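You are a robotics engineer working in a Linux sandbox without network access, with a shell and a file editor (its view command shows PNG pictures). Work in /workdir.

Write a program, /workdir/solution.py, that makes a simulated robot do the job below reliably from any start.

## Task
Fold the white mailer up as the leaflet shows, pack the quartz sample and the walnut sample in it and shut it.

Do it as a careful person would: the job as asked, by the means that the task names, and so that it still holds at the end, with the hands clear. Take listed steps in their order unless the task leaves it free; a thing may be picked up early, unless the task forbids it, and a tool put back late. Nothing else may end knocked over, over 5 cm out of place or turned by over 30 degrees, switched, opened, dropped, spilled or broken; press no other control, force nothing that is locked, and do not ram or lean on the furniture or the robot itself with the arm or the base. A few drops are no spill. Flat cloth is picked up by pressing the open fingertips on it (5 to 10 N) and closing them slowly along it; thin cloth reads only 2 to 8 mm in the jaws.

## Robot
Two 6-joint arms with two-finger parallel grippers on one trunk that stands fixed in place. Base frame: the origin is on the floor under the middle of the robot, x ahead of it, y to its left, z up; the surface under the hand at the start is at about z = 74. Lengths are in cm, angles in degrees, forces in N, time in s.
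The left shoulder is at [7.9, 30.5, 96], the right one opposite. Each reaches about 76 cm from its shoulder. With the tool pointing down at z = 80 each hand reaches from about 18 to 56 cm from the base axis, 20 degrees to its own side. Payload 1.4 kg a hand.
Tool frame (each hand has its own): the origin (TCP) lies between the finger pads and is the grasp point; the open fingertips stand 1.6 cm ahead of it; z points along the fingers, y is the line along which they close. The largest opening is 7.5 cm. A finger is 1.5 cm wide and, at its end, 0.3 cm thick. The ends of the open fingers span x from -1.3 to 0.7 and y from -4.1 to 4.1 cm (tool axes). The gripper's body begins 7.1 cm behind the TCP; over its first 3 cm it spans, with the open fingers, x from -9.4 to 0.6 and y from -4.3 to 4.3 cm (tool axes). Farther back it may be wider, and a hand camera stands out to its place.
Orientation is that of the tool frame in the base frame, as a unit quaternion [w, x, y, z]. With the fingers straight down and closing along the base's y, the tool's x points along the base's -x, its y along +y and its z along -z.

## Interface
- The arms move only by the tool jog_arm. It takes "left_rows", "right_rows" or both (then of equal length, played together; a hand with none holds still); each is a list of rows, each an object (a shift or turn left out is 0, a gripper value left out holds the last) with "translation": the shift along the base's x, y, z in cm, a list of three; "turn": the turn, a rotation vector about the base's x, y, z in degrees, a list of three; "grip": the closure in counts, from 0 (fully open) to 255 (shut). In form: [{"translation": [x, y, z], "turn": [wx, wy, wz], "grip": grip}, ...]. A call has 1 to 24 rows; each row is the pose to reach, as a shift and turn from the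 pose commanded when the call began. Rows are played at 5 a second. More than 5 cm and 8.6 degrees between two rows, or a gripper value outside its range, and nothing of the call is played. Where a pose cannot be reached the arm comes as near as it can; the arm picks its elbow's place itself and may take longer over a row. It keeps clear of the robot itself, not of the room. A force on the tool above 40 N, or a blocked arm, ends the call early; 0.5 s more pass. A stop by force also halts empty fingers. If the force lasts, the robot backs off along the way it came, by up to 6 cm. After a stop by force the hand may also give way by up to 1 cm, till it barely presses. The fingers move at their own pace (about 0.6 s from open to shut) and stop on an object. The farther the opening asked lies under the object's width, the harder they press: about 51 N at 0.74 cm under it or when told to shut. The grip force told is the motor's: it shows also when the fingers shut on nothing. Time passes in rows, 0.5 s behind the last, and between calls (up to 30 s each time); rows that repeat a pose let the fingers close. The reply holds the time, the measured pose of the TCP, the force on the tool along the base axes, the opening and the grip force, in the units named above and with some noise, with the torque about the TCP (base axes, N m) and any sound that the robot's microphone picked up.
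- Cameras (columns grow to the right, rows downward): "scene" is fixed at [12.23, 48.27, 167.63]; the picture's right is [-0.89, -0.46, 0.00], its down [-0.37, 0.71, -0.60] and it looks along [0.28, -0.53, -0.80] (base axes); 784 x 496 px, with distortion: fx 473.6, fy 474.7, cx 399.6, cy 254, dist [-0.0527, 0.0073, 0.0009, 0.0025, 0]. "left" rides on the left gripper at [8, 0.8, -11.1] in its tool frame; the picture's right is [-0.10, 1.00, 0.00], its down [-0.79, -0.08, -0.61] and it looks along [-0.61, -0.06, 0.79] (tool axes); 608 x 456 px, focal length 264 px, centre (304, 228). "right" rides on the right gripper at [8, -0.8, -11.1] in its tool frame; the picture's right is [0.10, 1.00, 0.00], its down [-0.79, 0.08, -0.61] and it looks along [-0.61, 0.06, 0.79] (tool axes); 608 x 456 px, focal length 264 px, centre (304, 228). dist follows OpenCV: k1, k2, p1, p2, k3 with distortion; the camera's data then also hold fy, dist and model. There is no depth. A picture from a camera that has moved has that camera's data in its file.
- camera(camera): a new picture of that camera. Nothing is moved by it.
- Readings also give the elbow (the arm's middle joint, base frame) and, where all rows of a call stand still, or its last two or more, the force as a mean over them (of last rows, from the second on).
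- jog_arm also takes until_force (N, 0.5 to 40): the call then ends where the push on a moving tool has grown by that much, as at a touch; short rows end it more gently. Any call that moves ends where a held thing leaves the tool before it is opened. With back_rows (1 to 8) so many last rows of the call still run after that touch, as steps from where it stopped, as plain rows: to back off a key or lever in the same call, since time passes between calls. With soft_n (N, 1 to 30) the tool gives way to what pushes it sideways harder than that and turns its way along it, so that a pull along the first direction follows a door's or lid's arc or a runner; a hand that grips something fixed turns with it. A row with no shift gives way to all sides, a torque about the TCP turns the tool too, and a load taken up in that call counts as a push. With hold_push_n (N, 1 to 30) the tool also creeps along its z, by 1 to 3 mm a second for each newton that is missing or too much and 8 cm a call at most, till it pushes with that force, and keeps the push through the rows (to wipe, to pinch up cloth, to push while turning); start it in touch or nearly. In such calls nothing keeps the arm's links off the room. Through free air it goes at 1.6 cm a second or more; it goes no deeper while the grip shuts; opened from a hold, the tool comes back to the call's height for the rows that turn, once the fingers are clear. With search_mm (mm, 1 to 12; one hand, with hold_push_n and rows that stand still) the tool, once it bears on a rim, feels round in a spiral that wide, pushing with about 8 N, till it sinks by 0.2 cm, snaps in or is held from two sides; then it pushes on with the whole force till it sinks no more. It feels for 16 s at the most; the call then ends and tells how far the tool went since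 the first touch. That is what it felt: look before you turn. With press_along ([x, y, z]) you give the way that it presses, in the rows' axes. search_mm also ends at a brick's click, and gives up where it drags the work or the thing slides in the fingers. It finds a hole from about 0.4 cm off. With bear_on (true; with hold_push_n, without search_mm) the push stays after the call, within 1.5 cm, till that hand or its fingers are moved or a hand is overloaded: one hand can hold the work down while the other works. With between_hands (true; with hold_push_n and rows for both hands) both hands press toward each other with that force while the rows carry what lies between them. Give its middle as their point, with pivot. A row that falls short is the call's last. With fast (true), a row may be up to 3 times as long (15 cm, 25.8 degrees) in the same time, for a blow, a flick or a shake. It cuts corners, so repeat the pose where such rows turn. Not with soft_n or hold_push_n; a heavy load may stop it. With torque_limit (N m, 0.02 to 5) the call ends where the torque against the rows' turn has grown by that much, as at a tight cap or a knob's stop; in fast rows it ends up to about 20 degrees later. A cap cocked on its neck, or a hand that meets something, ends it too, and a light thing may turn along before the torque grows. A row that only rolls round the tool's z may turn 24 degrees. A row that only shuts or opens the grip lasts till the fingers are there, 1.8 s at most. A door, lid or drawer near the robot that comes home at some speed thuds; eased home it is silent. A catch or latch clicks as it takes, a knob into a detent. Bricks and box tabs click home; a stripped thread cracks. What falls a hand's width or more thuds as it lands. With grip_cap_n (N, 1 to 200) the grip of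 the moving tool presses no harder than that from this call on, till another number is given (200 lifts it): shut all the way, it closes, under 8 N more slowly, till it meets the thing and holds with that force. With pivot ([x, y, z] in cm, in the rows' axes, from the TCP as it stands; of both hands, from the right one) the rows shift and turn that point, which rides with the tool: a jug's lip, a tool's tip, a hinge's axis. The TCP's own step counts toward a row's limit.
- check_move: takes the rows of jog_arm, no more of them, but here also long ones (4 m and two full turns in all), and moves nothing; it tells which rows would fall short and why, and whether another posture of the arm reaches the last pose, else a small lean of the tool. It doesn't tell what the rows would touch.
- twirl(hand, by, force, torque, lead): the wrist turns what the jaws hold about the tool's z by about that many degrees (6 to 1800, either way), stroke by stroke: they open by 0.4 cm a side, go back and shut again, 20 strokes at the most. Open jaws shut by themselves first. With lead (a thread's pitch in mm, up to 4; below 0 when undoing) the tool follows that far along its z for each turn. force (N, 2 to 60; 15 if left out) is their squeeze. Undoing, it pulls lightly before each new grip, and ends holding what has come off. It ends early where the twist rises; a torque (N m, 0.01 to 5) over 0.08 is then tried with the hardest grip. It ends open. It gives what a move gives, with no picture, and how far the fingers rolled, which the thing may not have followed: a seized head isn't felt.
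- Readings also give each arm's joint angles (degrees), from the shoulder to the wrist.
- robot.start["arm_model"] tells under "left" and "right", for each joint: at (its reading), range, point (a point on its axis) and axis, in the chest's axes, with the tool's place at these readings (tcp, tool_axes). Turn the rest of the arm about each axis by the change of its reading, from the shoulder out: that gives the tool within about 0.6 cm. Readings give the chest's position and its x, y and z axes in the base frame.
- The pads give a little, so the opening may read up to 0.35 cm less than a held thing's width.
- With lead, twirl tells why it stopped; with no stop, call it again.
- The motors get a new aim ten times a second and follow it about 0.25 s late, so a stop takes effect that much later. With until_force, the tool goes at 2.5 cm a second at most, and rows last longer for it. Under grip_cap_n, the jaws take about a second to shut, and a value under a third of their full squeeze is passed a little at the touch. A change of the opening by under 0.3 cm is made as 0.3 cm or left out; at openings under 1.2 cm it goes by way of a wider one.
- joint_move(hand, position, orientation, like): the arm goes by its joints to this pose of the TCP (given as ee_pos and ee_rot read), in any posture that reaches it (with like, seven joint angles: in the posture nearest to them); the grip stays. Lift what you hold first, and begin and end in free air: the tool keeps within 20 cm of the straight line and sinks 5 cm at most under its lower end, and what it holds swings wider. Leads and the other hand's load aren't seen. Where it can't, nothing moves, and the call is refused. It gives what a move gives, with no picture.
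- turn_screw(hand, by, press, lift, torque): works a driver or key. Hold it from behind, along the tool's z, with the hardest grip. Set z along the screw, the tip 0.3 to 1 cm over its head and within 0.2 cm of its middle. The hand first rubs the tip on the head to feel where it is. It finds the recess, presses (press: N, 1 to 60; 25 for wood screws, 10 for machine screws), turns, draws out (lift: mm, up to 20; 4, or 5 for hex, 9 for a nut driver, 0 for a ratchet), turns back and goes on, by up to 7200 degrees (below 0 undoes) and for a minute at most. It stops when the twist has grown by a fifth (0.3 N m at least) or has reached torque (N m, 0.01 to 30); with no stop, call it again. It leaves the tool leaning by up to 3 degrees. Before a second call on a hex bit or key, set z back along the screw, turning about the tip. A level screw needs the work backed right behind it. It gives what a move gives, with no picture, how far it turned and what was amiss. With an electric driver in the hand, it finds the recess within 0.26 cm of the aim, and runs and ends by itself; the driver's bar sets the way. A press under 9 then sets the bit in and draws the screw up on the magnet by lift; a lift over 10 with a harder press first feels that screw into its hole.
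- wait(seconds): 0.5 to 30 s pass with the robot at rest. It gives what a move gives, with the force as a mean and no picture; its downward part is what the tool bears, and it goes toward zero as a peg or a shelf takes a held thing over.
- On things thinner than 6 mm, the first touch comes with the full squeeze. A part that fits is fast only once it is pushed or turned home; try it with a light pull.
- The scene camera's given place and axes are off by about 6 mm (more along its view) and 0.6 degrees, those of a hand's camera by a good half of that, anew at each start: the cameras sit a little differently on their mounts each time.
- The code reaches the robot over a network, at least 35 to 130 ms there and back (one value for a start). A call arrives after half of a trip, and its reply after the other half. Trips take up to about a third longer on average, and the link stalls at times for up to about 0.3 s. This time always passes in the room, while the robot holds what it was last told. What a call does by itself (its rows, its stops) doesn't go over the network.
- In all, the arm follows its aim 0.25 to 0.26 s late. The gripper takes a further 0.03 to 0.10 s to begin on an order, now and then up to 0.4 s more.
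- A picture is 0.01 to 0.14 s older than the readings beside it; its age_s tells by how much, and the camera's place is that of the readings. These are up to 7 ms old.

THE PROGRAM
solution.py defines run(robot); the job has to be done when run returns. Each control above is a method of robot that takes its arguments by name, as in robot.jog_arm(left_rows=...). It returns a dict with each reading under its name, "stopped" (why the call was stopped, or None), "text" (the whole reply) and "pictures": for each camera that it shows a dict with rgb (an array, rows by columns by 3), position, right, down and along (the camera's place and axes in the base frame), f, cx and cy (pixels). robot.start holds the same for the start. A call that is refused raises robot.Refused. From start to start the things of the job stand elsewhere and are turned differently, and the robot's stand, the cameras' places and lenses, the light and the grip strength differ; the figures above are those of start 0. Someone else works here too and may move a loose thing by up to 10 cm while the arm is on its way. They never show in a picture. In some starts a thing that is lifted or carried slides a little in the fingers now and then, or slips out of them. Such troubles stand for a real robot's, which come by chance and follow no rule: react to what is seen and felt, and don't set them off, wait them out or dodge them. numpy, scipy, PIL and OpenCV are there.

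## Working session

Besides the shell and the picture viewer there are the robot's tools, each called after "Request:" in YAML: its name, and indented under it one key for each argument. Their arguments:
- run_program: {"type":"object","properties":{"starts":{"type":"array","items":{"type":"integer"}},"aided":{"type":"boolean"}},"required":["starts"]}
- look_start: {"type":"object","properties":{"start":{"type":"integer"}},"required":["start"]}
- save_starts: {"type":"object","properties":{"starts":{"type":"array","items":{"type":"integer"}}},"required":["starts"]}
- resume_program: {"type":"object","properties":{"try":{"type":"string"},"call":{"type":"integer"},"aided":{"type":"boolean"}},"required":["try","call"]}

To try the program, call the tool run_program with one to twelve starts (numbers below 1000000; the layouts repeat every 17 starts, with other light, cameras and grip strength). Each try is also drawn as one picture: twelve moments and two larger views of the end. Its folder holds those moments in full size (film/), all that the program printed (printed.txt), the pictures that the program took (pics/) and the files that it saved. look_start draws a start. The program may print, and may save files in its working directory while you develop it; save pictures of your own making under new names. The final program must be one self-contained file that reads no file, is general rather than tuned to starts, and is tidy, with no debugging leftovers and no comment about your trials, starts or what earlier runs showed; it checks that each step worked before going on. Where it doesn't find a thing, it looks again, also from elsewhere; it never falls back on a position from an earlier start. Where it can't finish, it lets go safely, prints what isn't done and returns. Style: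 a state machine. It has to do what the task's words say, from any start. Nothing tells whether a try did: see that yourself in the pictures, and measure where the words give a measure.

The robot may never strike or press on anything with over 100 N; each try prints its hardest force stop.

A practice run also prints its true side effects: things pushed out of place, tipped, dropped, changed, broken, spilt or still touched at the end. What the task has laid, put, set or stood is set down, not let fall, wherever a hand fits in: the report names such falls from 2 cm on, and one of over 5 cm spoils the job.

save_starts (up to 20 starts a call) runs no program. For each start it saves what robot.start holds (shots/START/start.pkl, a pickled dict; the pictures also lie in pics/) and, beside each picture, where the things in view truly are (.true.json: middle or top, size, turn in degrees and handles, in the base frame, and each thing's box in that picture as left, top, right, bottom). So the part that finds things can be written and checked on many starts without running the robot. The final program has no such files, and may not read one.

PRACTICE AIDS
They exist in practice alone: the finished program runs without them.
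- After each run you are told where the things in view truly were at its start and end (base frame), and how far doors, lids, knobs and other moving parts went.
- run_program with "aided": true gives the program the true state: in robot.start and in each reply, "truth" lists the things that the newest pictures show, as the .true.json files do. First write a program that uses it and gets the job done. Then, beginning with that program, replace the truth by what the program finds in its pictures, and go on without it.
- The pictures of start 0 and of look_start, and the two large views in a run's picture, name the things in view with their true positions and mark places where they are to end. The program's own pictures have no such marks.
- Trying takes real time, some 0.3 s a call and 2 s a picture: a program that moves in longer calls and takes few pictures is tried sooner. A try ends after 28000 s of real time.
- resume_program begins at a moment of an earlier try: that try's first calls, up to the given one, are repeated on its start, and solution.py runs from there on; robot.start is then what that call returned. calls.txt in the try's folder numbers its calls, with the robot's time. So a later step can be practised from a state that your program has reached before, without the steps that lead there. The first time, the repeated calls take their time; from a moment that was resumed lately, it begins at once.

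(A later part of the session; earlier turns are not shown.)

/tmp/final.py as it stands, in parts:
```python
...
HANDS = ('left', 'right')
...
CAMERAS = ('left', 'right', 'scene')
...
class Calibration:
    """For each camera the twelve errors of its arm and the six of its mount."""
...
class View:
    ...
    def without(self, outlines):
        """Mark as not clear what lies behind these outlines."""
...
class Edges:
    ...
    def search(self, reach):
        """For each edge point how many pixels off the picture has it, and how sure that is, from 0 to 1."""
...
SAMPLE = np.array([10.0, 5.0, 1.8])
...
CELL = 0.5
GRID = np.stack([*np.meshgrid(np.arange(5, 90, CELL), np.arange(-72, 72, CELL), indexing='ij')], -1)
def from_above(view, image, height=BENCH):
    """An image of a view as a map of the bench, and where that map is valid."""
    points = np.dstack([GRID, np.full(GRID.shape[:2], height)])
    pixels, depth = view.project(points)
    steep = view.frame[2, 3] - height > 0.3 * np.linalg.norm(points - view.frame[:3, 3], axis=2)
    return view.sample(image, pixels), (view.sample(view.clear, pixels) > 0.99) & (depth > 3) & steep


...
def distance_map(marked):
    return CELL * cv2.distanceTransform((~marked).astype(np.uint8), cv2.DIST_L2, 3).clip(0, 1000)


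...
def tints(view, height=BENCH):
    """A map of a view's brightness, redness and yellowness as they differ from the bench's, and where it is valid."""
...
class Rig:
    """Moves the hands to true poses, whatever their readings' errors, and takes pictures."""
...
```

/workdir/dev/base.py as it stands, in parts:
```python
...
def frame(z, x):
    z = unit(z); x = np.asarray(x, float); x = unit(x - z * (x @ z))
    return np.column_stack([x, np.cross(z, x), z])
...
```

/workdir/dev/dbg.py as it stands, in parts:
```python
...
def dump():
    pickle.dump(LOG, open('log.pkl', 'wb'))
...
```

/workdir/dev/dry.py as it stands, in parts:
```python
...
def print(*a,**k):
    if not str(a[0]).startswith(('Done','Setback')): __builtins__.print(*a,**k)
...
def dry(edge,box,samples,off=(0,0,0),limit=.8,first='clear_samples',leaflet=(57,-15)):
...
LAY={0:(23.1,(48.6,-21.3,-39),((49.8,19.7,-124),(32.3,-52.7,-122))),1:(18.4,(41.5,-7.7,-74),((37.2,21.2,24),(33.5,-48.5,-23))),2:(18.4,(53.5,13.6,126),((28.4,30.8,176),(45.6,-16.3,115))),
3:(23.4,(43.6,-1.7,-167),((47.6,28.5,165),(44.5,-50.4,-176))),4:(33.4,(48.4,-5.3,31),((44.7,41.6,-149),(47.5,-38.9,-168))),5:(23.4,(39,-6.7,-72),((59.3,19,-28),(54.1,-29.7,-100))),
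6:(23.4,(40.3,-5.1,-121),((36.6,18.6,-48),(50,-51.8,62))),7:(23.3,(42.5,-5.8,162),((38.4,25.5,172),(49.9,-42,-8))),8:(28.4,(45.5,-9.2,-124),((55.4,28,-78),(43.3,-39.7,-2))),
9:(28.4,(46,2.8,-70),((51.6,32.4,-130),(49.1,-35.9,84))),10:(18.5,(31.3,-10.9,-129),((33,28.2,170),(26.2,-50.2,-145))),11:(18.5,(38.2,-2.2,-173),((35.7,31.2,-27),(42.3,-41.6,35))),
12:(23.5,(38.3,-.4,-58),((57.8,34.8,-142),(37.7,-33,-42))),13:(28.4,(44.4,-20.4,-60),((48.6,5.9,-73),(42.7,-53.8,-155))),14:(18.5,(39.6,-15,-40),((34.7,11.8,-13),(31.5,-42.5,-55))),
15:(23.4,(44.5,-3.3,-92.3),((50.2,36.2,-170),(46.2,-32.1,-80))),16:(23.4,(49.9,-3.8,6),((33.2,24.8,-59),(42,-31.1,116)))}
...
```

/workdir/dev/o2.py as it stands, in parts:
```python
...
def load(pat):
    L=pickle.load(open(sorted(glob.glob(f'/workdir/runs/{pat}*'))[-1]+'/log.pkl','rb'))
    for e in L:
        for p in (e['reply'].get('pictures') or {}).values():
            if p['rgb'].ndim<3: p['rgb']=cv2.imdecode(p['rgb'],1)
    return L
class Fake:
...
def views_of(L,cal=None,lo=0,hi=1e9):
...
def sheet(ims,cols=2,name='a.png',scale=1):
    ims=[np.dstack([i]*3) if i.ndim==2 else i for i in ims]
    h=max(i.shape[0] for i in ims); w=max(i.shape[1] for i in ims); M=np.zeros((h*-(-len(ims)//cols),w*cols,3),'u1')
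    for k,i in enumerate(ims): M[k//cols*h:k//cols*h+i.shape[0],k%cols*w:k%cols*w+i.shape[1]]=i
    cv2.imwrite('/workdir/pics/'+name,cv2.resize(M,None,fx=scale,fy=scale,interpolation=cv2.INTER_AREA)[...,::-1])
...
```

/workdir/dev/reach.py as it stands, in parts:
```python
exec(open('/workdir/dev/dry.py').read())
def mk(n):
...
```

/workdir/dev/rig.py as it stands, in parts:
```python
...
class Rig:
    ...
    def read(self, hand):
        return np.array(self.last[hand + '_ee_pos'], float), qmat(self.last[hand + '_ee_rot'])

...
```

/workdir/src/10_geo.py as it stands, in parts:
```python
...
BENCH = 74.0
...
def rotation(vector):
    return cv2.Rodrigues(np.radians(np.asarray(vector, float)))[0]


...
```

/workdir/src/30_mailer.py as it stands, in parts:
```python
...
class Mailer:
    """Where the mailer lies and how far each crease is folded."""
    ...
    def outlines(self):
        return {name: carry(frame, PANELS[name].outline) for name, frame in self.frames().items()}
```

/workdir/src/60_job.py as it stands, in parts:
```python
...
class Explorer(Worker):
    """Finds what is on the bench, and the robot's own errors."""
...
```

View /workdir/runs/066_start6/film.png

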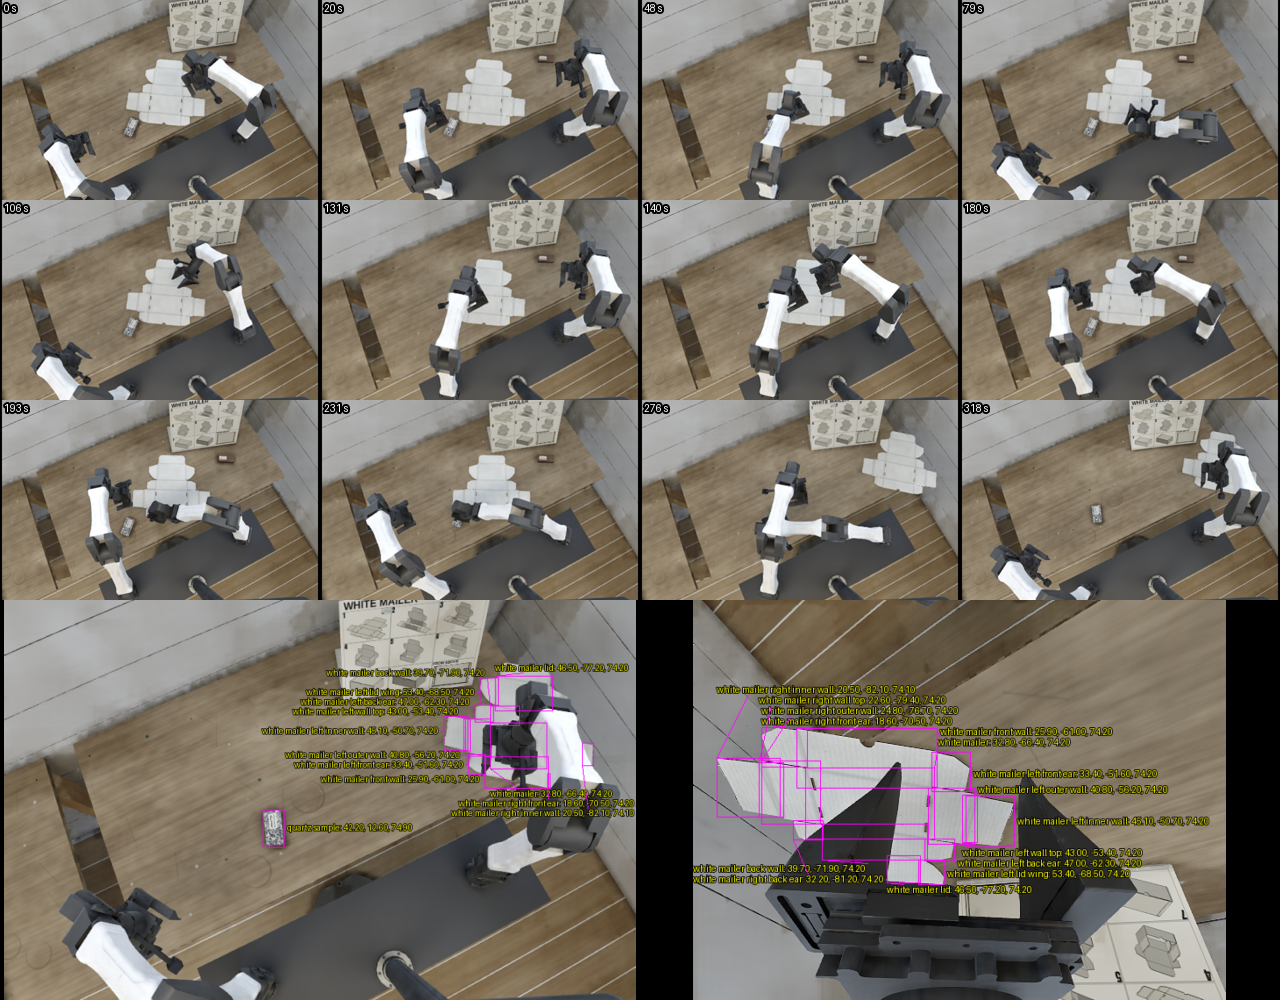

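```bash
cd /workdir
cat dev/o2.py; sed -n 1,95p src/40_see.py; ls runs/064_start37 runs/066_start6; cat runs/064_start37/pics/004_left.json; ls -d runs/*/log.pkl | wc -l
```

```text
import sys,glob,pickle,time
for _f in sorted(glob.glob('/workdir/src/[1-6]*.py')): exec(compile(open(_f).read(),_f,'exec'))
exec(open('/workdir/dev/dbg2.py').read())
def load(pat):
    L=pickle.load(open(sorted(glob.glob(f'/workdir/runs/{pat}*'))[-1]+'/log.pkl','rb'))
    for e in L:
        for p in (e['reply'].get('pictures') or {}).values():
            if p['rgb'].ndim<3: p['rgb']=cv2.imdecode(p['rgb'],1)
    return L
class Fake:
    def __init__(s,start): s.start=start; s.Refused=Exception
def views_of(L,cal=None,lo=0,hi=1e9):
    g=Rig(Fake(L[0]['reply'])); V=[]; T={t['name']:t for t in L[0]['reply'].get('truth') or []}
    if cal: g.calibration=cal
    for e in L[1:]:
        r=e['reply']; T.update({t['name']:t for t in r.get('truth') or []})
        if e['kind']=='camera':
            if lo<=e['n']<=hi: c=e['args']['camera']; v=g.view(c,r['pictures'][c]); v.n=e['n']; v.truth=dict(T); v.reply=g.reply; v.before=e.get('before'); V.append(v)
        elif 'left_ee_pos' in r: g.reply=r
    return V
def overlay(v,m,scale=1,reach=3):
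    im=cv2.resize(v.rgb,None,fx=scale,fy=scale,interpolation=cv2.INTER_CUBIC); c=cv2.resize(v.clear,None,fx=scale,fy=scale)
    im[cv2.morphologyEx((c>.5).astype('u1'),cv2.MORPH_GRADIENT,np.ones((2,2)))>0]=(0,120,255)
    e=Edges(v,m); o,s=e.search(reach)
    for p,a,b in zip(e.pixels,o,s): cv2.circle(im,tuple((((p+.5)*scale-.5)*16).astype(int)),24,(0,200,0) if b>.5 and abs(a)<1.5 else (255,200,0) if b>.5 else (255,0,0),-1,cv2.LINE_AA,4)
    cv2.putText(im,f'{getattr(v,"n","")} {v.camera}',(4,14),0,.5,(255,0,255),1)
    return im
def sheet(ims,cols=2,name='a.png',scale=1):
    ims=[np.dstack([i]*3) if i.ndim==2 else i for i in ims]
    h=max(i.shape[0] for i in ims); w=max(i.shape[1] for i in ims); M=np.zeros((h*-(-len(ims)//cols),w*cols,3),'u1')
    for k,i in enumerate(ims): M[k//cols*h:k//cols*h+i.shape[0],k%cols*w:k%cols*w+i.shape[1]]=i
    cv2.imwrite('/workdir/pics/'+name,cv2.resize(M,None,fx=scale,fy=scale,interpolation=cv2.INTER_AREA)[...,::-1])
def state_of(pat,n=None):
    d=sorted(glob.glob(f'/workdir/runs/{pat}*'))[-1]; f=f'{d}/state{n}.txt' if n else sorted(glob.glob(d+'/state*.txt'))[0]
    return eval(open(f).read()[6:])
def cal_of(pat): return Calibration(np.array(state_of(pat)['errors']))
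def brief(m): return f"{m.centre.round(1)} y{m.yaw:.1f} t{math.degrees(math.acos(min(1,m.frame[2,2]))):.1f} "+' '.join(f'{short(n)}={a:.0f}' for n,a in m.angles.items() if abs(a)>1.2)
def calib(V,guess):
    errors=np.zeros((3,18))
    for h in HANDS: errors[CAMERAS.index(h),12:15]=mount_shift([v for v in V if v.camera==h])
    c=Calibration(errors)
    for v in V: v.place(c)
    return Fit(V,guess,c,ON_BENCH,{},(30,20,12,8,5,3,2),True)
# ------------------------------------------------------------------ seeing the mailer

CAMERAS = ('left', 'right', 'scene')
FINGERTIP = np.array([0.65, 3.85, 0.9])
HAND_SPREAD = np.array([0.4, 0.4, 0.4, 3, 1, 3, 0.15, 0.15, 0.12, 0.15, 0.25, 0, 0.04, 0.04, 0.06, 0.35, 0.35, 0.35])
SCENE_SPREAD = np.array([0.0] * 12 + [0.6, 0.6, 1.0, 0.6, 0.6, 0.6])
VIEW_SLACK = np.array([0.06, 0.06, 0.06, 0.15, 0.15, 0.15])
ON_BENCH = np.array([1, 1, 0, 0, 0, 3.0])
HELD = np.array([1, 1, 0.3, 2, 1, 3.0])


class Calibration:
    """For each camera the twelve errors of its arm and the six of its mount."""

    def __init__(self, errors=None):
        self.errors = np.zeros((3, 18)) if errors is None else errors
        self.arms = {hand: Arm(hand, errors[:12]) for hand, errors in zip(HANDS, self.errors)}


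def wood_blueness(rgb):
    """The ratio of blue to red that the bench has in a picture."""
    red, _, blue = cv2.blur(rgb, (3, 3))[::3, ::3].reshape(-1, 3).T + 1.0
    return np.percentile((blue / red)[red >= min(50, red.max())], 20)


class View:
    """A picture, with its camera and how the arms stood; in white, the bench is dark whether lit or shaded."""

    def __init__(self, camera, picture, joints, openings, wood):
        self.camera, self.joints, self.openings = camera, joints, openings
        self.rgb = picture['rgb']
        red, _, self.blue = cv2.split(cv2.GaussianBlur(self.rgb.astype(np.float32), (0, 0), 0.7))
        self.white = self.blue - wood * red
        self.focal = np.array([picture['f'], picture.get('fy', picture['f'])], float)
        self.middle = np.array([picture['cx'], picture['cy']], float) - 0.5
        self.distortion = picture.get('dist')
        self.frame = pose(picture['position'], axes_from(picture['along'], picture['right']))
        self.mount = self.frame
        if camera in HANDS:
            self.mount = inverse(link_frames(SHOULDER[camera], joints[camera])[6]) @ self.frame
        self.clear = None

    def frame_by(self, calibration):
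        """The camera's pose; a hand's camera errs about the fingertips, which it sees."""
        error = shifted(calibration.errors[CAMERAS.index(self.camera), 12:])
        if self.camera not in HANDS:
            return self.mount @ error
        pivot = pose(FINGERTIP * (1, 0, 1))
        return calibration.arms[self.camera].tool(self.joints[self.camera]) @ pivot @ error @ inverse(pivot) @ self.mount

    def place(self, calibration):
        """Set the camera's pose, and mark the pixels that the arms leave clear."""
        self.frame = self.frame_by(calibration)
        covered = np.zeros(self.blue.shape, np.uint8)
        shell = np.array([unit(p) for p in itertools.product((-1, 0, 1), repeat=3) if any(p)]) * 1.15
        for hand, arm in calibration.arms.items():
            middles = arm.balls(self.joints[hand], self.openings[hand])
            pixels, depth = self.project(middles[:, None] + BALL_RADIUS[:, None, None] * shell)
            for outline in pixels[(depth > 1.5).all(1)]:
                cv2.fillConvexPoly(covered, cv2.convexHull(outline.round().astype(np.int32)), 1)
        covered = cv2.morphologyEx(covered, cv2.MORPH_CLOSE, np.ones((15, 15), np.uint8))
        self.clear = 1 - cv2.dilate(covered, np.ones((7, 7), np.uint8)).astype(np.float32)
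        return self

    def without(self, outlines):
        """Mark as not clear what lies behind these outlines."""
        for outline in outlines:
            pixels, depth = self.project(outline)
            if (depth > 1).sum() > 2:
                hull = cv2.convexHull(pixels[depth > 1].round().astype(np.int32))
                cv2.polylines(cv2.fillConvexPoly(self.clear, hull, 0), [hull], True, 0, 5)
        return self

    def project(self, points):
        local = (points - self.frame[:3, 3]) @ self.frame[:3, :3]
        depth = local[..., 2]
        flat = np.clip(local[..., :2] / np.maximum(depth, 1e-3)[..., None], -8, 8)
        if self.distortion is not None:
            k1, k2, p1, p2, k3 = self.distortion
            x, y = np.moveaxis(np.clip(flat, -1.5, 1.5), -1, 0)
            r2 = x * x + y * y
            k = 1 + r2 * (k1 + r2 * (k2 + r2 * k3))
            flat = np.stack([x * k + 2 * p1 * x * y + p2 * (r2 + 2 * x * x),
                             y * k + p1 * (r2 + 2 * y * y) + 2 * p2 * x * y], -1)
        return flat * self.focal + self.middle, depth

    @staticmethod
    def sample(image, pixels):
        pixels = pixels.astype(np.float32)
        return cv2.remap(image, pixels[..., 0], pixels[..., 1], cv2.INTER_LINEAR)


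def mount_shift(views):
    """How far a hand's camera sits off its given place, by where its pictures show the open fingertips."""
    view, image = views[0], np.max([view.blue for view in views], 0)
runs/064_start37:
calls.txt
film
film.png
pics
printed.txt
solution.py

runs/066_start6:
calls.txt
film
film.png
log.pkl
out.txt
pics
printed.txt
solution.py
state0.txt
state66.txt
{"position": [32.15, 59.12, 101.36], "right": [0.9677, 0.2519, 0.0101], "down": [0.1467, -0.5954, 0.79], "along": [0.2051, -0.763, -0.6131], "f": 263.6, "cx": 304.0, "cy": 228.0, "age_s": 0.035}84
```

```bash
cd /workdir; cat > dev/sset.py <<'E'
# dataset of the first look round, from dev runs
exec(open('/workdir/dev/o2.py').read())
import re,os
data={}
for d in sorted(glob.glob('/workdir/runs/0[56]*/')):
    if not os.path.exists(d+'state0.txt') or not os.path.exists(d+'log.pkl'): continue
    m=re.search(r'\[(\d+) t=\d+ w[\d.]+\] \*clear_samples',open(d+'out.txt').read())
    if not m or not os.path.exists(f'{d}state{m[1]}.txt'): continue
    st=eval(open(f'{d}state{m[1]}.txt').read()[6:]); L=pickle.load(open(d+'log.pkl','rb')); L=[e for e in L if e['n']<=int(m[1])]
    if not L[0]['reply'].get('truth'): continue
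    data[int(d[:-1].split('start')[1])]=(d,L,st)
print(sorted(data)); pickle.dump(data,open('/tmp/sset.pkl','wb'))
E
time python dev/sset.py
```

```text
[1, 5, 6, 9, 10, 12, 13, 17, 18, 19, 20, 22, 23, 24, 25, 26, 28, 29, 30, 36, 1028]
real	0m7.291s
user	0m3.289s
sys	0m1.605s
```

```bash
cd /workdir; cat > dev/s2.py <<'E'
exec(open('/workdir/dev/o2.py').read())
_s=open('/workdir/dev/dry.py').read(); exec(_s[_s.index('LAY='):_s.index('def lay')])
DATA=pickle.load(open('/tmp/sset.pkl','rb'))
def case(n):
    d,L,st=DATA[n]; L=[dict(e) for e in L]
    for e in L:
        e['reply']=dict(e['reply']); e['reply']['pictures']={c:{**p,'rgb':cv2.imdecode(p['rgb'],1) if p['rgb'].ndim<3 else p['rgb']} for c,p in (e['reply'].get('pictures') or {}).items()}
    cal=Calibration(np.array(st['errors'])); V=views_of(L,cal)
    J=Explorer(Fake(L[0]['reply'])); J.rig.calibration=cal; J.mailer=Mailer(np.array(st['frame']),st['angles']); J.edge=st['edge']
    m=np.zeros(GRID.shape[:2],bool)
    for k,a,b in st['clutter']: m[k,a:b+1]=True
    J.clutter=distance_map(m)
    return J,V,LAY[n%17][2]
def odd_map(J,views):
    off=(GRID[...,0]<J.edge+.5)|(GRID[...,0]>75)|(np.abs(GRID[...,1])>66); covered=(J.clutter<3)|off
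    views=[v.without(J.mailer.outlines().values()) for v in views]; height=BENCH+SAMPLE[2]/2
    odd,counts=np.zeros((2,*GRID.shape[:2]),np.float32)
    for view in views:
        tint,valid=tints(view,height)
        weight=(valid&~covered)/(np.linalg.norm(GRID-view.frame[:2,3],axis=2)+15)**2
        odd+=weight*np.clip(np.abs(tint[...,1])/0.06+np.abs(tint[...,0])-0.4,0,1); counts+=weight
    return np.where(counts>0,odd/(counts+1e-9),0.3).astype(np.float32)
E
cat > /tmp/t1.py <<'E'
exec(open('/workdir/dev/s2.py').read())
ims=[]
for n in sorted(DATA):
    J,V,T=case(n); odd=odd_map(J,V[:5])
    offsets,yaws,scores=GRID[:37,:37]-GRID[18,18],np.arange(0,180,4),[]
    for yaw in yaws:
        beyond=(np.abs(offsets@rotation(Z*yaw)[:2,:2])-SAMPLE[:2]/2).max(-1)
        inside,ring=np.clip(0.5-beyond,0,1),np.clip(np.minimum(beyond,2.5-beyond),0,1)
        scores.append(cv2.filter2D(odd,-1,(inside/inside.sum()-ring/ring.sum()).astype(np.float32)))
    scores=np.array(scores); txt=''
    for k in range(4):
        turn,*cell=np.unravel_index(scores.argmax(),scores.shape); p=GRID[tuple(cell)]
        e=[np.linalg.norm(p-t[:2]) for t in T]; tag='qw'[np.argmin(e)]+f' e{min(e):.1f} a{abs((yaws[turn]-T[np.argmin(e)][2]+90)%180-90):.0f}' if min(e)<4 else f'X{p}'
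        txt+=f' | {scores.max():.2f} {tag}'; scores[:,np.linalg.norm(GRID-p,axis=2)<6]=0
    print(n,n%17,txt,flush=True)
    im=np.dstack([(odd*255).astype('u1')[::-1,::-1]]*3).copy(); cv2.putText(im,str(n),(4,14),0,.5,(255,0,255),1); ims.append(im)
sheet(ims,4,scale=1.3)
E
time python /tmp/t1.py
```

```text
1 1  | 0.80 w e0.0 a1 | 0.70 q e0.4 a0 | 0.59 X[72.5 58] | 0.35 X[54 58]
5 5  | 0.82 q e0.5 a0 | 0.63 w e0.3 a0 | 0.28 X[54.5 22] | 0.25 X[65 16]
6 6  | 0.61 q e0.1 a8 | 0.58 w e0.3 a6 | 0.58 X[70 63] | 0.53 X[45 63]
9 9  | 0.77 q e0.1 a2 | 0.64 w e0.6 a4 | 0.24 X[49.5 -30] | 0.23 X[67 25.5]
10 10  | 0.73 w e0.3 a7 | 0.63 q e0.3 a2 | 0.25 X[31.5 -47.5] | 0.24 X[70 -25.5]
12 12  | 0.66 q e2.1 a74 | 0.64 w e0.5 a2 | 0.21 X[47 65] | 0.19 X[54 64.5]
13 13  | 0.75 w e0.4 a5 | 0.72 q e0.6 a3 | 0.35 X[49.5 0.5] | 0.25 X[37.5 -56]
17 0  | 0.77 w e0.4 a6 | 0.76 q e0.3 a0 | 0.25 X[47.5 14] | 0.25 X[35 -47.5]
18 1  | 0.85 w e0.0 a1 | 0.80 q e0.4 a0 | 0.55 X[40.5 59.5] | 0.54 X[25 58]
19 2  | 0.67 q e0.5 a4 | 0.61 w e0.7 a3 | 0.30 X[44.5 -11] | 0.21 X[63 54.5]
20 3  | 0.74 w e0.5 a4 | 0.64 q e0.4 a15 | 0.28 X[69 26] | 0.25 X[38 -51]
22 5  | 0.79 q e0.5 a0 | 0.58 w e0.2 a0 | 0.27 X[54.5 22] | 0.26 X[65 16]
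23 6  | 0.75 q e0.1 a4 | 0.62 w e0.8 a2 | 0.22 X[39 13] | 0.21 X[32.5 23]
24 7  | 0.70 q e0.1 a0 | 0.69 w e0.4 a4 | 0.34 X[70 66] | 0.26 X[72.5 -26.5]
25 8  | 0.77 w e0.4 a2 | 0.72 q e0.1 a2 | 0.49 X[72 -28] | 0.48 X[70.5 62.5]
26 9  | 0.72 w e0.1 a0 | 0.62 q e1.3 a6 | 0.31 X[67 26] | 0.24 X[49.5 -30]
28 11  | 0.73 q e0.4 a1 | 0.72 w e0.4 a1 | 0.24 X[47 -38] | 0.22 X[52.5 -49.5]
29 12  | 0.71 w e0.5 a2 | 0.59 q e0.7 a38 | 0.38 X[33 66] | 0.25 X[39 66]
30 13  | 0.72 w e0.3 a3 | 0.71 q e0.6 a3 | 0.50 X[34.5 61] | 0.37 X[40.5 60.5]
36 2  | 0.76 q e0.4 a4 | 0.66 w e0.2 a3 | 0.26 X[48 -22] | 0.26 X[45 -10.5]
1028 8  | 0.78 w e0.4 a2 | 0.73 q e0.1 a2 | 0.53 X[69.5 62] | 0.49 X[72 -28]
real	0m14.042s
user	0m11.948s
sys	0m0.498s
```

View /workdir/pics/a.png

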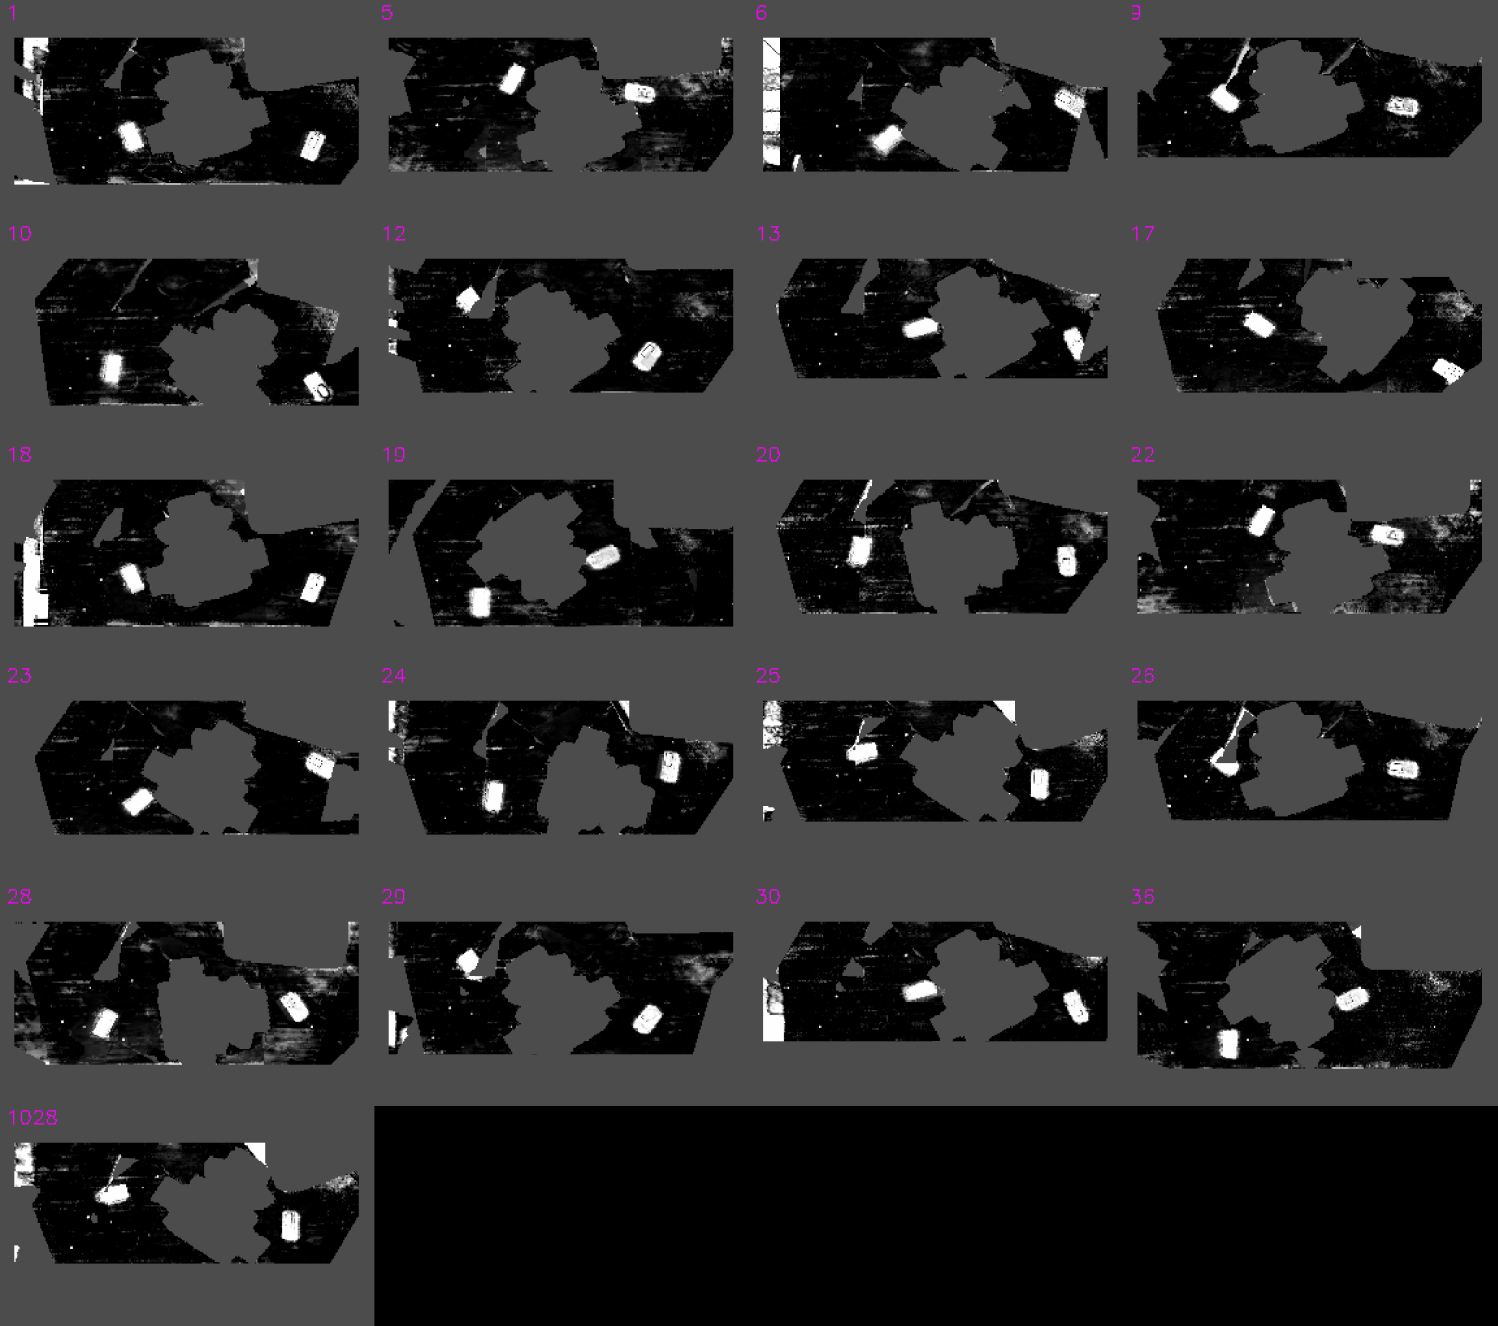

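```bash
cd /workdir; ls shots | tr '\n' ' '; python - <<'E'
import json,glob
names=set()
for f in glob.glob('/workdir/shots/*/pics/*.true.json'):
    d=json.load(open(f)); d=d if isinstance(d,list) else d.get('things',d)
    for t in d: names.add(t['name'] if isinstance(t,dict) else t)
print([n for n in names if 'mailer ' not in n])
E
cat > /tmp/t2.py <<'E'
exec(open('/workdir/dev/s2.py').read())
GRID=np.stack([*np.meshgrid(np.arange(5,90,CELL),np.arange(-100,100,CELL),indexing='ij')],-1)
ims=[]
for n in range(17):
    r=pickle.load(open(f'/workdir/shots/{n}/start.pkl','rb')); g=Rig(Fake(r)); v=g.view('scene',r['pictures']['scene'])
    im,ok=from_above(v,v.rgb); im=im.copy(); im[~ok]//=2
    for y in (-50,50): im[:,int((y+100)/CELL)]=(255,0,255)
    im=im[::-1,::-1].copy(); cv2.putText(im,str(n),(4,14),0,.5,(255,0,255),1); ims.append(im)
sheet(ims,4,scale=1)
E
python /tmp/t2.py
```

```text
0 1 10 11 12 13 14 15 16 2 3 4 5 6 7 8 9 ['quartz sample', 'white mailer', 'walnut sample']
```

View /workdir/pics/a.png

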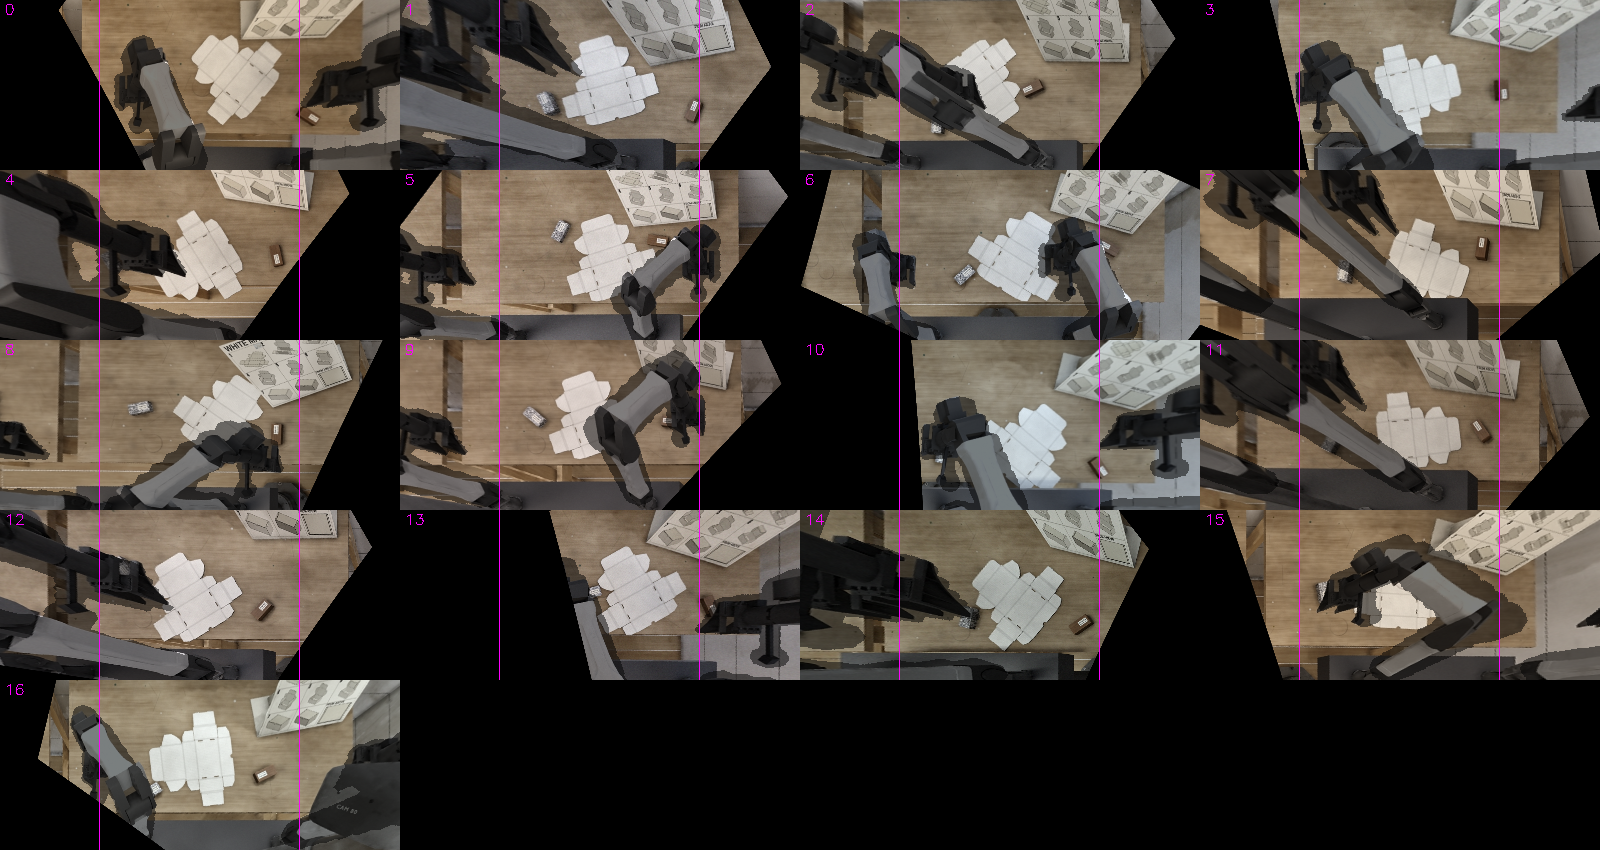

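```bash
cd /workdir; cat > /tmp/t3.py <<'E'
exec(open('/workdir/dev/s2.py').read())
def odd2(J,views,outer):
    off=(GRID[...,0]<J.edge+.5)
    if outer: off|=(GRID[...,0]>75)|(np.abs(GRID[...,1])>66)
    covered=(J.clutter<3)|off; height=BENCH+SAMPLE[2]/2
    odd,counts=np.zeros((2,*GRID.shape[:2]),np.float32)
    for view in views:
        tint,valid=tints(view,height)
        weight=(valid&~covered)/(np.linalg.norm(GRID-view.frame[:2,3],axis=2)+15)**2
        odd+=weight*np.clip(np.abs(tint[...,1])/0.06+np.abs(tint[...,0])-0.4,0,1); counts+=weight
    return odd/(counts+1e-9),counts>0
def score(odd,seen,mode):
    offsets,yaws,scores=GRID[:41,:41]-GRID[20,20],np.arange(0,180,6),[]
    F=lambda im,k:cv2.filter2D(im.astype(np.float32),-1,(k/k.sum()).astype(np.float32))
    for yaw in yaws:
        loc=offsets@rotation(Z*yaw)[:2,:2]; b=np.abs(loc)-SAMPLE[:2]/2; beyond=b.max(-1)
        inside,ring=np.clip(0.5-beyond,0,1),np.clip(np.minimum(beyond,2.5-beyond),0,1)
        if mode==0: o=np.where(seen,odd,.3); s=F(o,inside)-F(o,ring)
        if mode==1:
            o=np.where(seen,odd,.3); s=F(o,inside)-np.max([F(o,ring*(b.argmax(-1)==a)*(g*loc[...,a]>0)) for a in (0,1) for g in (1,-1)],0)
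        if mode==2: s=F(np.where(seen,odd,.3),inside)-F(np.where(seen,odd,.7),ring)
        if mode==3:
            ring=np.clip(np.minimum(beyond-.7,3.5-beyond),0,1); o=np.where(seen,odd,.5); s=F(o,inside)-2*F(o,ring)
        if mode==4:
            ring=np.clip(np.minimum(beyond-.7,3.5-beyond),0,1); o=np.where(seen,odd,.3); s=F(o,inside)-2*F(o,ring)
        scores.append(s)
    return np.max(scores,0)
R={}
for n in sorted(DATA):
    J,V,T=case(n); V=[v.without(J.mailer.outlines().values()) for v in V]
    D=[np.linalg.norm(GRID-t[:2],axis=2) for t in T]; ok=(np.abs(GRID[...,1])<64)&(GRID[...,0]<72)
    for vs,name in ((V[:5],'5'),(V,'all')):
        for outer in (1,0):
            o,s=odd2(J,vs,outer)
            for mode in range(5):
                S=score(o,s,mode); R.setdefault((name,outer,mode),[]).append((n,min(S[d<3].max() for d in D),S[(D[0]>7)&(D[1]>7)&ok].max()))
for k,r in R.items():
    r=np.array(r); print(k,'true',np.sort(r[:,1])[:4].round(2),'false',np.sort(r[:,2])[-4:].round(2),'gap',np.sort(r[:,1]-r[:,2])[:4].round(2),r[np.argsort(r[:,1]-r[:,2])[:3],0])
E
time python /tmp/t3.py
```

```text
('5', 1, 0) true [0.58 0.58 0.59 0.61] false [0.51 0.53 0.55 0.58] gap [0 0.18 0.2 0.21] [6 1 1.03e+03]
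('5', 1, 1) true [0.49 0.49 0.5 0.52] false [0.38 0.44 0.44 0.45] gap [0.05 0.19 0.21 0.23] [6 25 1.03e+03]
('5', 1, 2) true [0.53 0.55 0.56 0.57] false [0.44 0.44 0.45 0.54] gap [0.1 0.25 0.26 0.28] [6 18 1]
('5', 1, 3) true [0.53 0.53 0.55 0.57] false [0.31 0.33 0.34 0.36] gap [0.29 0.31 0.31 0.32] [6 23 12]
('5', 1, 4) true [0.6 0.61 0.61 0.61] false [0.29 0.3 0.37 0.38] gap [0.24 0.42 0.42 0.46] [6 1 26]
('5', 0, 0) true [0.58 0.58 0.59 0.61] false [0.45 0.53 0.55 0.58] gap [0.05 0.12 0.25 0.27] [6 30 18]
('5', 0, 1) true [0.49 0.49 0.5 0.52] false [0.28 0.33 0.37 0.39] gap [0.1 0.24 0.28 0.35] [6 30 26]
('5', 0, 2) true [0.53 0.55 0.56 0.57] false [0.45 0.52 0.53 0.54] gap [0.02 0.16 0.25 0.27] [6 30 18]
('5', 0, 3) true [0.53 0.53 0.55 0.57] false [0.34 0.36 0.36 0.48] gap [0.1 0.29 0.31 0.31] [6 17 23]
('5', 0, 4) true [0.6 0.61 0.61 0.61] false [0.24 0.29 0.31 0.48] gap [0.14 0.42 0.42 0.46] [6 26 30]
('all', 1, 0) true [0.53 0.54 0.54 0.56] false [0.53 0.54 0.55 0.58] gap [-0.04 0.05 0.1 0.11] [6 24 30]
('all', 1, 1) true [0.42 0.43 0.43 0.47] false [0.41 0.41 0.42 0.44] gap [-0 0.01 0.06 0.11] [6 24 20]
('all', 1, 2) true [0.53 0.54 0.54 0.56] false [0.44 0.45 0.51 0.55] gap [0.08 0.14 0.2 0.2] [6 25 30]
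('all', 1, 3) true [0.55 0.56 0.58 0.61] false [0.23 0.25 0.26 0.31] gap [0.33 0.36 0.4 0.41] [6 13 28]
('all', 1, 4) true [0.57 0.6 0.61 0.61] false [0.31 0.35 0.37 0.38] gap [0.22 0.34 0.35 0.38] [6 24 1]
('all', 0, 0) true [0.53 0.54 0.54 0.56] false [0.56 0.58 0.59 0.61] gap [-0.04 0.01 0.01 0.05] [24 6 30]
('all', 0, 1) true [0.42 0.43 0.43 0.47] false [0.39 0.39 0.42 0.45] gap [-0.03 0.05 0.14 0.16] [24 6 1.03e+03]
('all', 0, 2) true [0.53 0.54 0.54 0.56] false [0.52 0.55 0.56 0.59] gap [0.01 0.05 0.06 0.07] [6 1.03e+03 24]
('all', 0, 3) true [0.55 0.56 0.58 0.61] false [0.31 0.32 0.39 0.48] gap [0.09 0.33 0.35 0.36] [6 24 1.03e+03]
('all', 0, 4) true [0.57 0.6 0.61 0.61] false [0.31 0.39 0.4 0.48] gap [0.12 0.25 0.35 0.37] [6 24 1.03e+03]
real	2m39.546s
user	2m34.652s
sys	0m0.461s
```

```bash
cd /workdir; cat > dev/cset.py <<'E'
# dataset of close looks at samples
exec(open('/workdir/dev/o2.py').read())
import re,os
data=[]
for d in sorted(glob.glob('/workdir/runs/06*/')):
    if not os.path.exists(d+'log.pkl') or d.endswith('066_start6/'): continue
    L=pickle.load(open(d+'log.pkl','rb')); rep=None; wood={c:[] for c in CAMERAS}
    for k,e in enumerate(L[:-1]):
        if e['kind']=='camera' and L[k-1]['kind']=='jog_arm' and L[k+1]['kind']=='jog_arm' and e['args']['camera'] in HANDS and e.get('before') and e['before']['samples'].get(e['args']['camera']):
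            c=e['args']['camera']; st=e['before']; f=np.array(st['samples'][c]); T=[t for t in e['reply'].get('truth') or [] if 'sample' in t['name'] and np.linalg.norm(np.array(t['centre'][:2])-f[:2,3])<12]
            if T and np.linalg.norm(np.array(st['target'][c])[:3,3]-f[:3,3])<11: data.append((d[-12:],e['n'],c,rep,e['reply']['pictures'][c],st,T[0]))
        elif 'left_ee_pos' in e['reply']: rep={a:b for a,b in e['reply'].items() if a!='pictures'}
print(len(data)); pickle.dump(data,open('/tmp/cset.pkl','wb'))
E
python dev/cset.py
cat > /tmp/t4.py <<'E'
exec(open('/workdir/dev/s2.py').read())
R={}
for d,n,c,rep,pic,st,T in pickle.load(open('/tmp/cset.pkl','rb')):
    pic={**pic,'rgb':cv2.imdecode(pic['rgb'],1)}; J=Explorer(Fake({**rep,'pictures':dict.fromkeys(CAMERAS,pic)})); J.rig.calibration=Calibration(np.array(st['errors'])); J.mailer=Mailer(np.array(st['frame']),st['angles']); J.edge=st['edge']
    m=np.zeros(GRID.shape[:2],bool)
    for k,a,b in st['clutter']: m[k,a:b+1]=True
    J.clutter=distance_map(m); odd=odd_map(J,[J.rig.view(c,pic)])
    offsets,yaws=GRID[:41,:41]-GRID[20,20],np.arange(0,180,4); F=lambda k:cv2.filter2D(odd,-1,(k/k.sum()).astype(np.float32)); A=[]
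    for yaw in yaws:
        beyond=(np.abs(offsets@rotation(Z*yaw)[:2,:2])-SAMPLE[:2]/2).max(-1)
        A.append([F(np.clip(k,0,1)) for k in (0.5-beyond,np.minimum(beyond,2.5-beyond),np.minimum(beyond-.7,3.5-beyond))])
    A=np.array(A); t=np.array(T['centre'][:2]); near=np.linalg.norm(GRID-t,axis=2)<6
    for name,S in (('old',A[:,0]-A[:,1]),('new',A[:,0]-2*A[:,2]),('mix',A[:,0]-.5*A[:,1]-1.3*A[:,2])):
        turn,*cell=np.unravel_index((S*near).argmax(),S.shape); e=(GRID[tuple(cell)]-t)@rotation(Z*T['yaw'])[:2,:2]
        R.setdefault(name,[]).append((S[(turn,*cell)],*e,(yaws[turn]-T['yaw']+90)%180-90,(S*~near*(np.linalg.norm(GRID-t,axis=2)<14)).max()))
for k,r in R.items():
    r=np.array(r); print(k,'score',np.sort(r[:,0])[:6].round(2),'rms',np.sqrt((r[:,1:4]**2).mean(0)).round(2),'max',np.abs(r[:,1:4]).max(0).round(1),'false',np.sort(r[:,4])[-3:].round(2))
E
time python /tmp/t4.py
```

```text
87Traceback (most recent call last):
  File "/tmp/t4.py", line 4, in <module>
    pic={**pic,'rgb':cv2.imdecode(pic['rgb'],1)}; J=Explorer(Fake({**rep,'pictures':dict.fromkeys(CAMERAS,pic)})); J.rig.calibration=Calibration(np.array(st['errors'])); J.mailer=Mailer(np.array(st['frame']),st['angles']); J.edge=st['edge']
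                     ~~~~~~~~~~~~^^^^^^^^^^^^^^
cv2.error: OpenCV(4.12.0) /io/opencv/modules/imgcodecs/src/loadsave.cpp:1268: error: (-215:Assertion failed) buf.checkVector(1, CV_8U) > 0 in function 'imdecode_'


real	0m1.806s
user	0m1.404s
sys	0m0.244s
```

```bash
cd /workdir; sed -i "s/pic={\*\*pic,'rgb':cv2.imdecode(pic\['rgb'\],1)}/pic={**pic,'rgb':cv2.imdecode(pic['rgb'],1) if pic['rgb'].ndim<3 else pic['rgb']}/" /tmp/t4.py; time python /tmp/t4.py
```

```text
old score [0.06 0.5 0.52 0.54 0.55 0.57] rms [0.9 0.5 10.4] max [4.7 3.4 55] false [0.47 0.51 0.55]
new score [-0.3 0.24 0.29 0.36 0.38 0.38] rms [8.94 1.59 12.2] max [83.2 14.3 63] false [0.31 0.31 0.42]
mix score [-0.24 0.29 0.31 0.37 0.37 0.39] rms [8.94 1.58 11.4] max [83.2 14.3 55] false [0.32 0.34 0.44]
real	1m0.130s
user	0m56.034s
sys	0m0.661s
```

```bash
cd /workdir; cat >> /tmp/t4.py <<'E'
C=pickle.load(open('/tmp/cset.pkl','rb')); ims=[]
print(np.percentile(np.abs(np.array(R['old'])[:,:4]),[10,50,90],axis=0).round(2),np.percentile(np.abs(np.array(R['mix'])[:,:4]),[10,50,90],axis=0).round(2))
for (d,n,c,rep,pic,st,T),r,r2 in zip(C,R['old'],R['mix']):
    if r[0]<.6 or abs(r[3])>8 or abs(r[2])>.7:
        print(d,n,c,T['name'],T['centre'],T['yaw'],T.get('tilt'),np.round(r,2),np.round(r2,2)); im=cv2.imdecode(pic['rgb'],1) if pic['rgb'].ndim<3 else pic['rgb'].copy(); cv2.putText(im,f'{d} {n}',(4,24),0,.9,(255,0,255),2); ims.append(im)
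sheet(ims,5,scale=.5)
E
time python /tmp/t4.py
```

```text
old score [0.06 0.5 0.52 0.54 0.55 0.57] rms [0.9 0.5 10.4] max [4.7 3.4 55] false [0.47 0.51 0.55]
new score [-0.3 0.24 0.29 0.36 0.38 0.38] rms [8.94 1.59 12.2] max [83.2 14.3 63] false [0.31 0.31 0.42]
mix score [-0.24 0.29 0.31 0.37 0.37 0.39] rms [8.94 1.58 11.4] max [83.2 14.3 55] false [0.32 0.34 0.44]
[[0.61 0.06 0.03 0]
 [0.8 0.4 0.18 1]
 [0.87 1.1 0.49 10.8]] [[0.47 0.03 0.06 0]
 [0.77 0.39 0.14 2]
 [0.87 1.02 0.57 15]]
063_start20/ 451 left quartz sample [32.0, 8.6, 74.9] 129.0 0 [0.52 0.31 -0.25 51 0.28] [0.31 -0.08 0.06 51 0.01]
063_start20/ 453 left quartz sample [32.0, 8.6, 74.9] 129.0 0 [0.57 1.09 -0.88 3 0.29] [0.37 0.7 -0.57 19 0.04]
063_start20/ 455 left quartz sample [32.0, 8.6, 74.9] 129.0 0 [0.54 1.4 -0.49 15 0.26] [0.37 1.18 1.62 -37 0.01]
063_start20/ 457 left quartz sample [32.0, 8.6, 74.9] 129.0 0 [0.57 1.01 -0.18 23 0.31] [0.39 0.7 -0.57 23 0.03]
063_start20/ 488 right walnut sample [50.1, -43.9, 74.9] -173.0 0 [0.77 3.33 1.71 1 0.55] [0.77 2.34 1.83 1 0.44]
063_start23/ 456 right quartz sample [41.0, 4.4, 75.2] -125.0 0 [0.06 4.71 -3.42 -55 0.51] [-0.24 83.2 14.3 -55 0.34]
063_start23/ 459 right walnut sample [31.9, -8.4, 74.9] 52.0 0 [0.55 -0.24 0.96 36 0.15] [0.41 -0.24 0.96 40 -0]
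063_start23/ 495 right walnut sample [31.8, -8.6, 74.9] 53.0 0 [0.58 -1.1 0.8 23 0.23] [0.44 -1.1 0.8 23 0.06]
063_start23/ 497 right walnut sample [31.8, -8.6, 74.9] 53.0 0 [0.61 -0.8 0.4 15 0.23] [0.46 -0.8 0.4 15 0.05]
063_start23/ 499 right walnut sample [31.8, -8.6, 74.9] 53.0 0 [0.61 -1.1 0.8 19 0.25] [0.47 -1.1 0.8 19 0.01]
063_start23/ 501 right walnut sample [31.8, -8.6, 74.9] 53.0 0 [0.62 -0.8 0.4 15 0.24] [0.47 -1.2 0.1 15 0.05]
063_start28/ 483 right walnut sample [31.0, -8.9, 74.9] 51.0 0 [0.5 -0.08 -0.06 1 0.32] [0.29 0.63 -0.14 5 -0]
real	0m54.744s
user	0m52.773s
sys	0m0.466s
```

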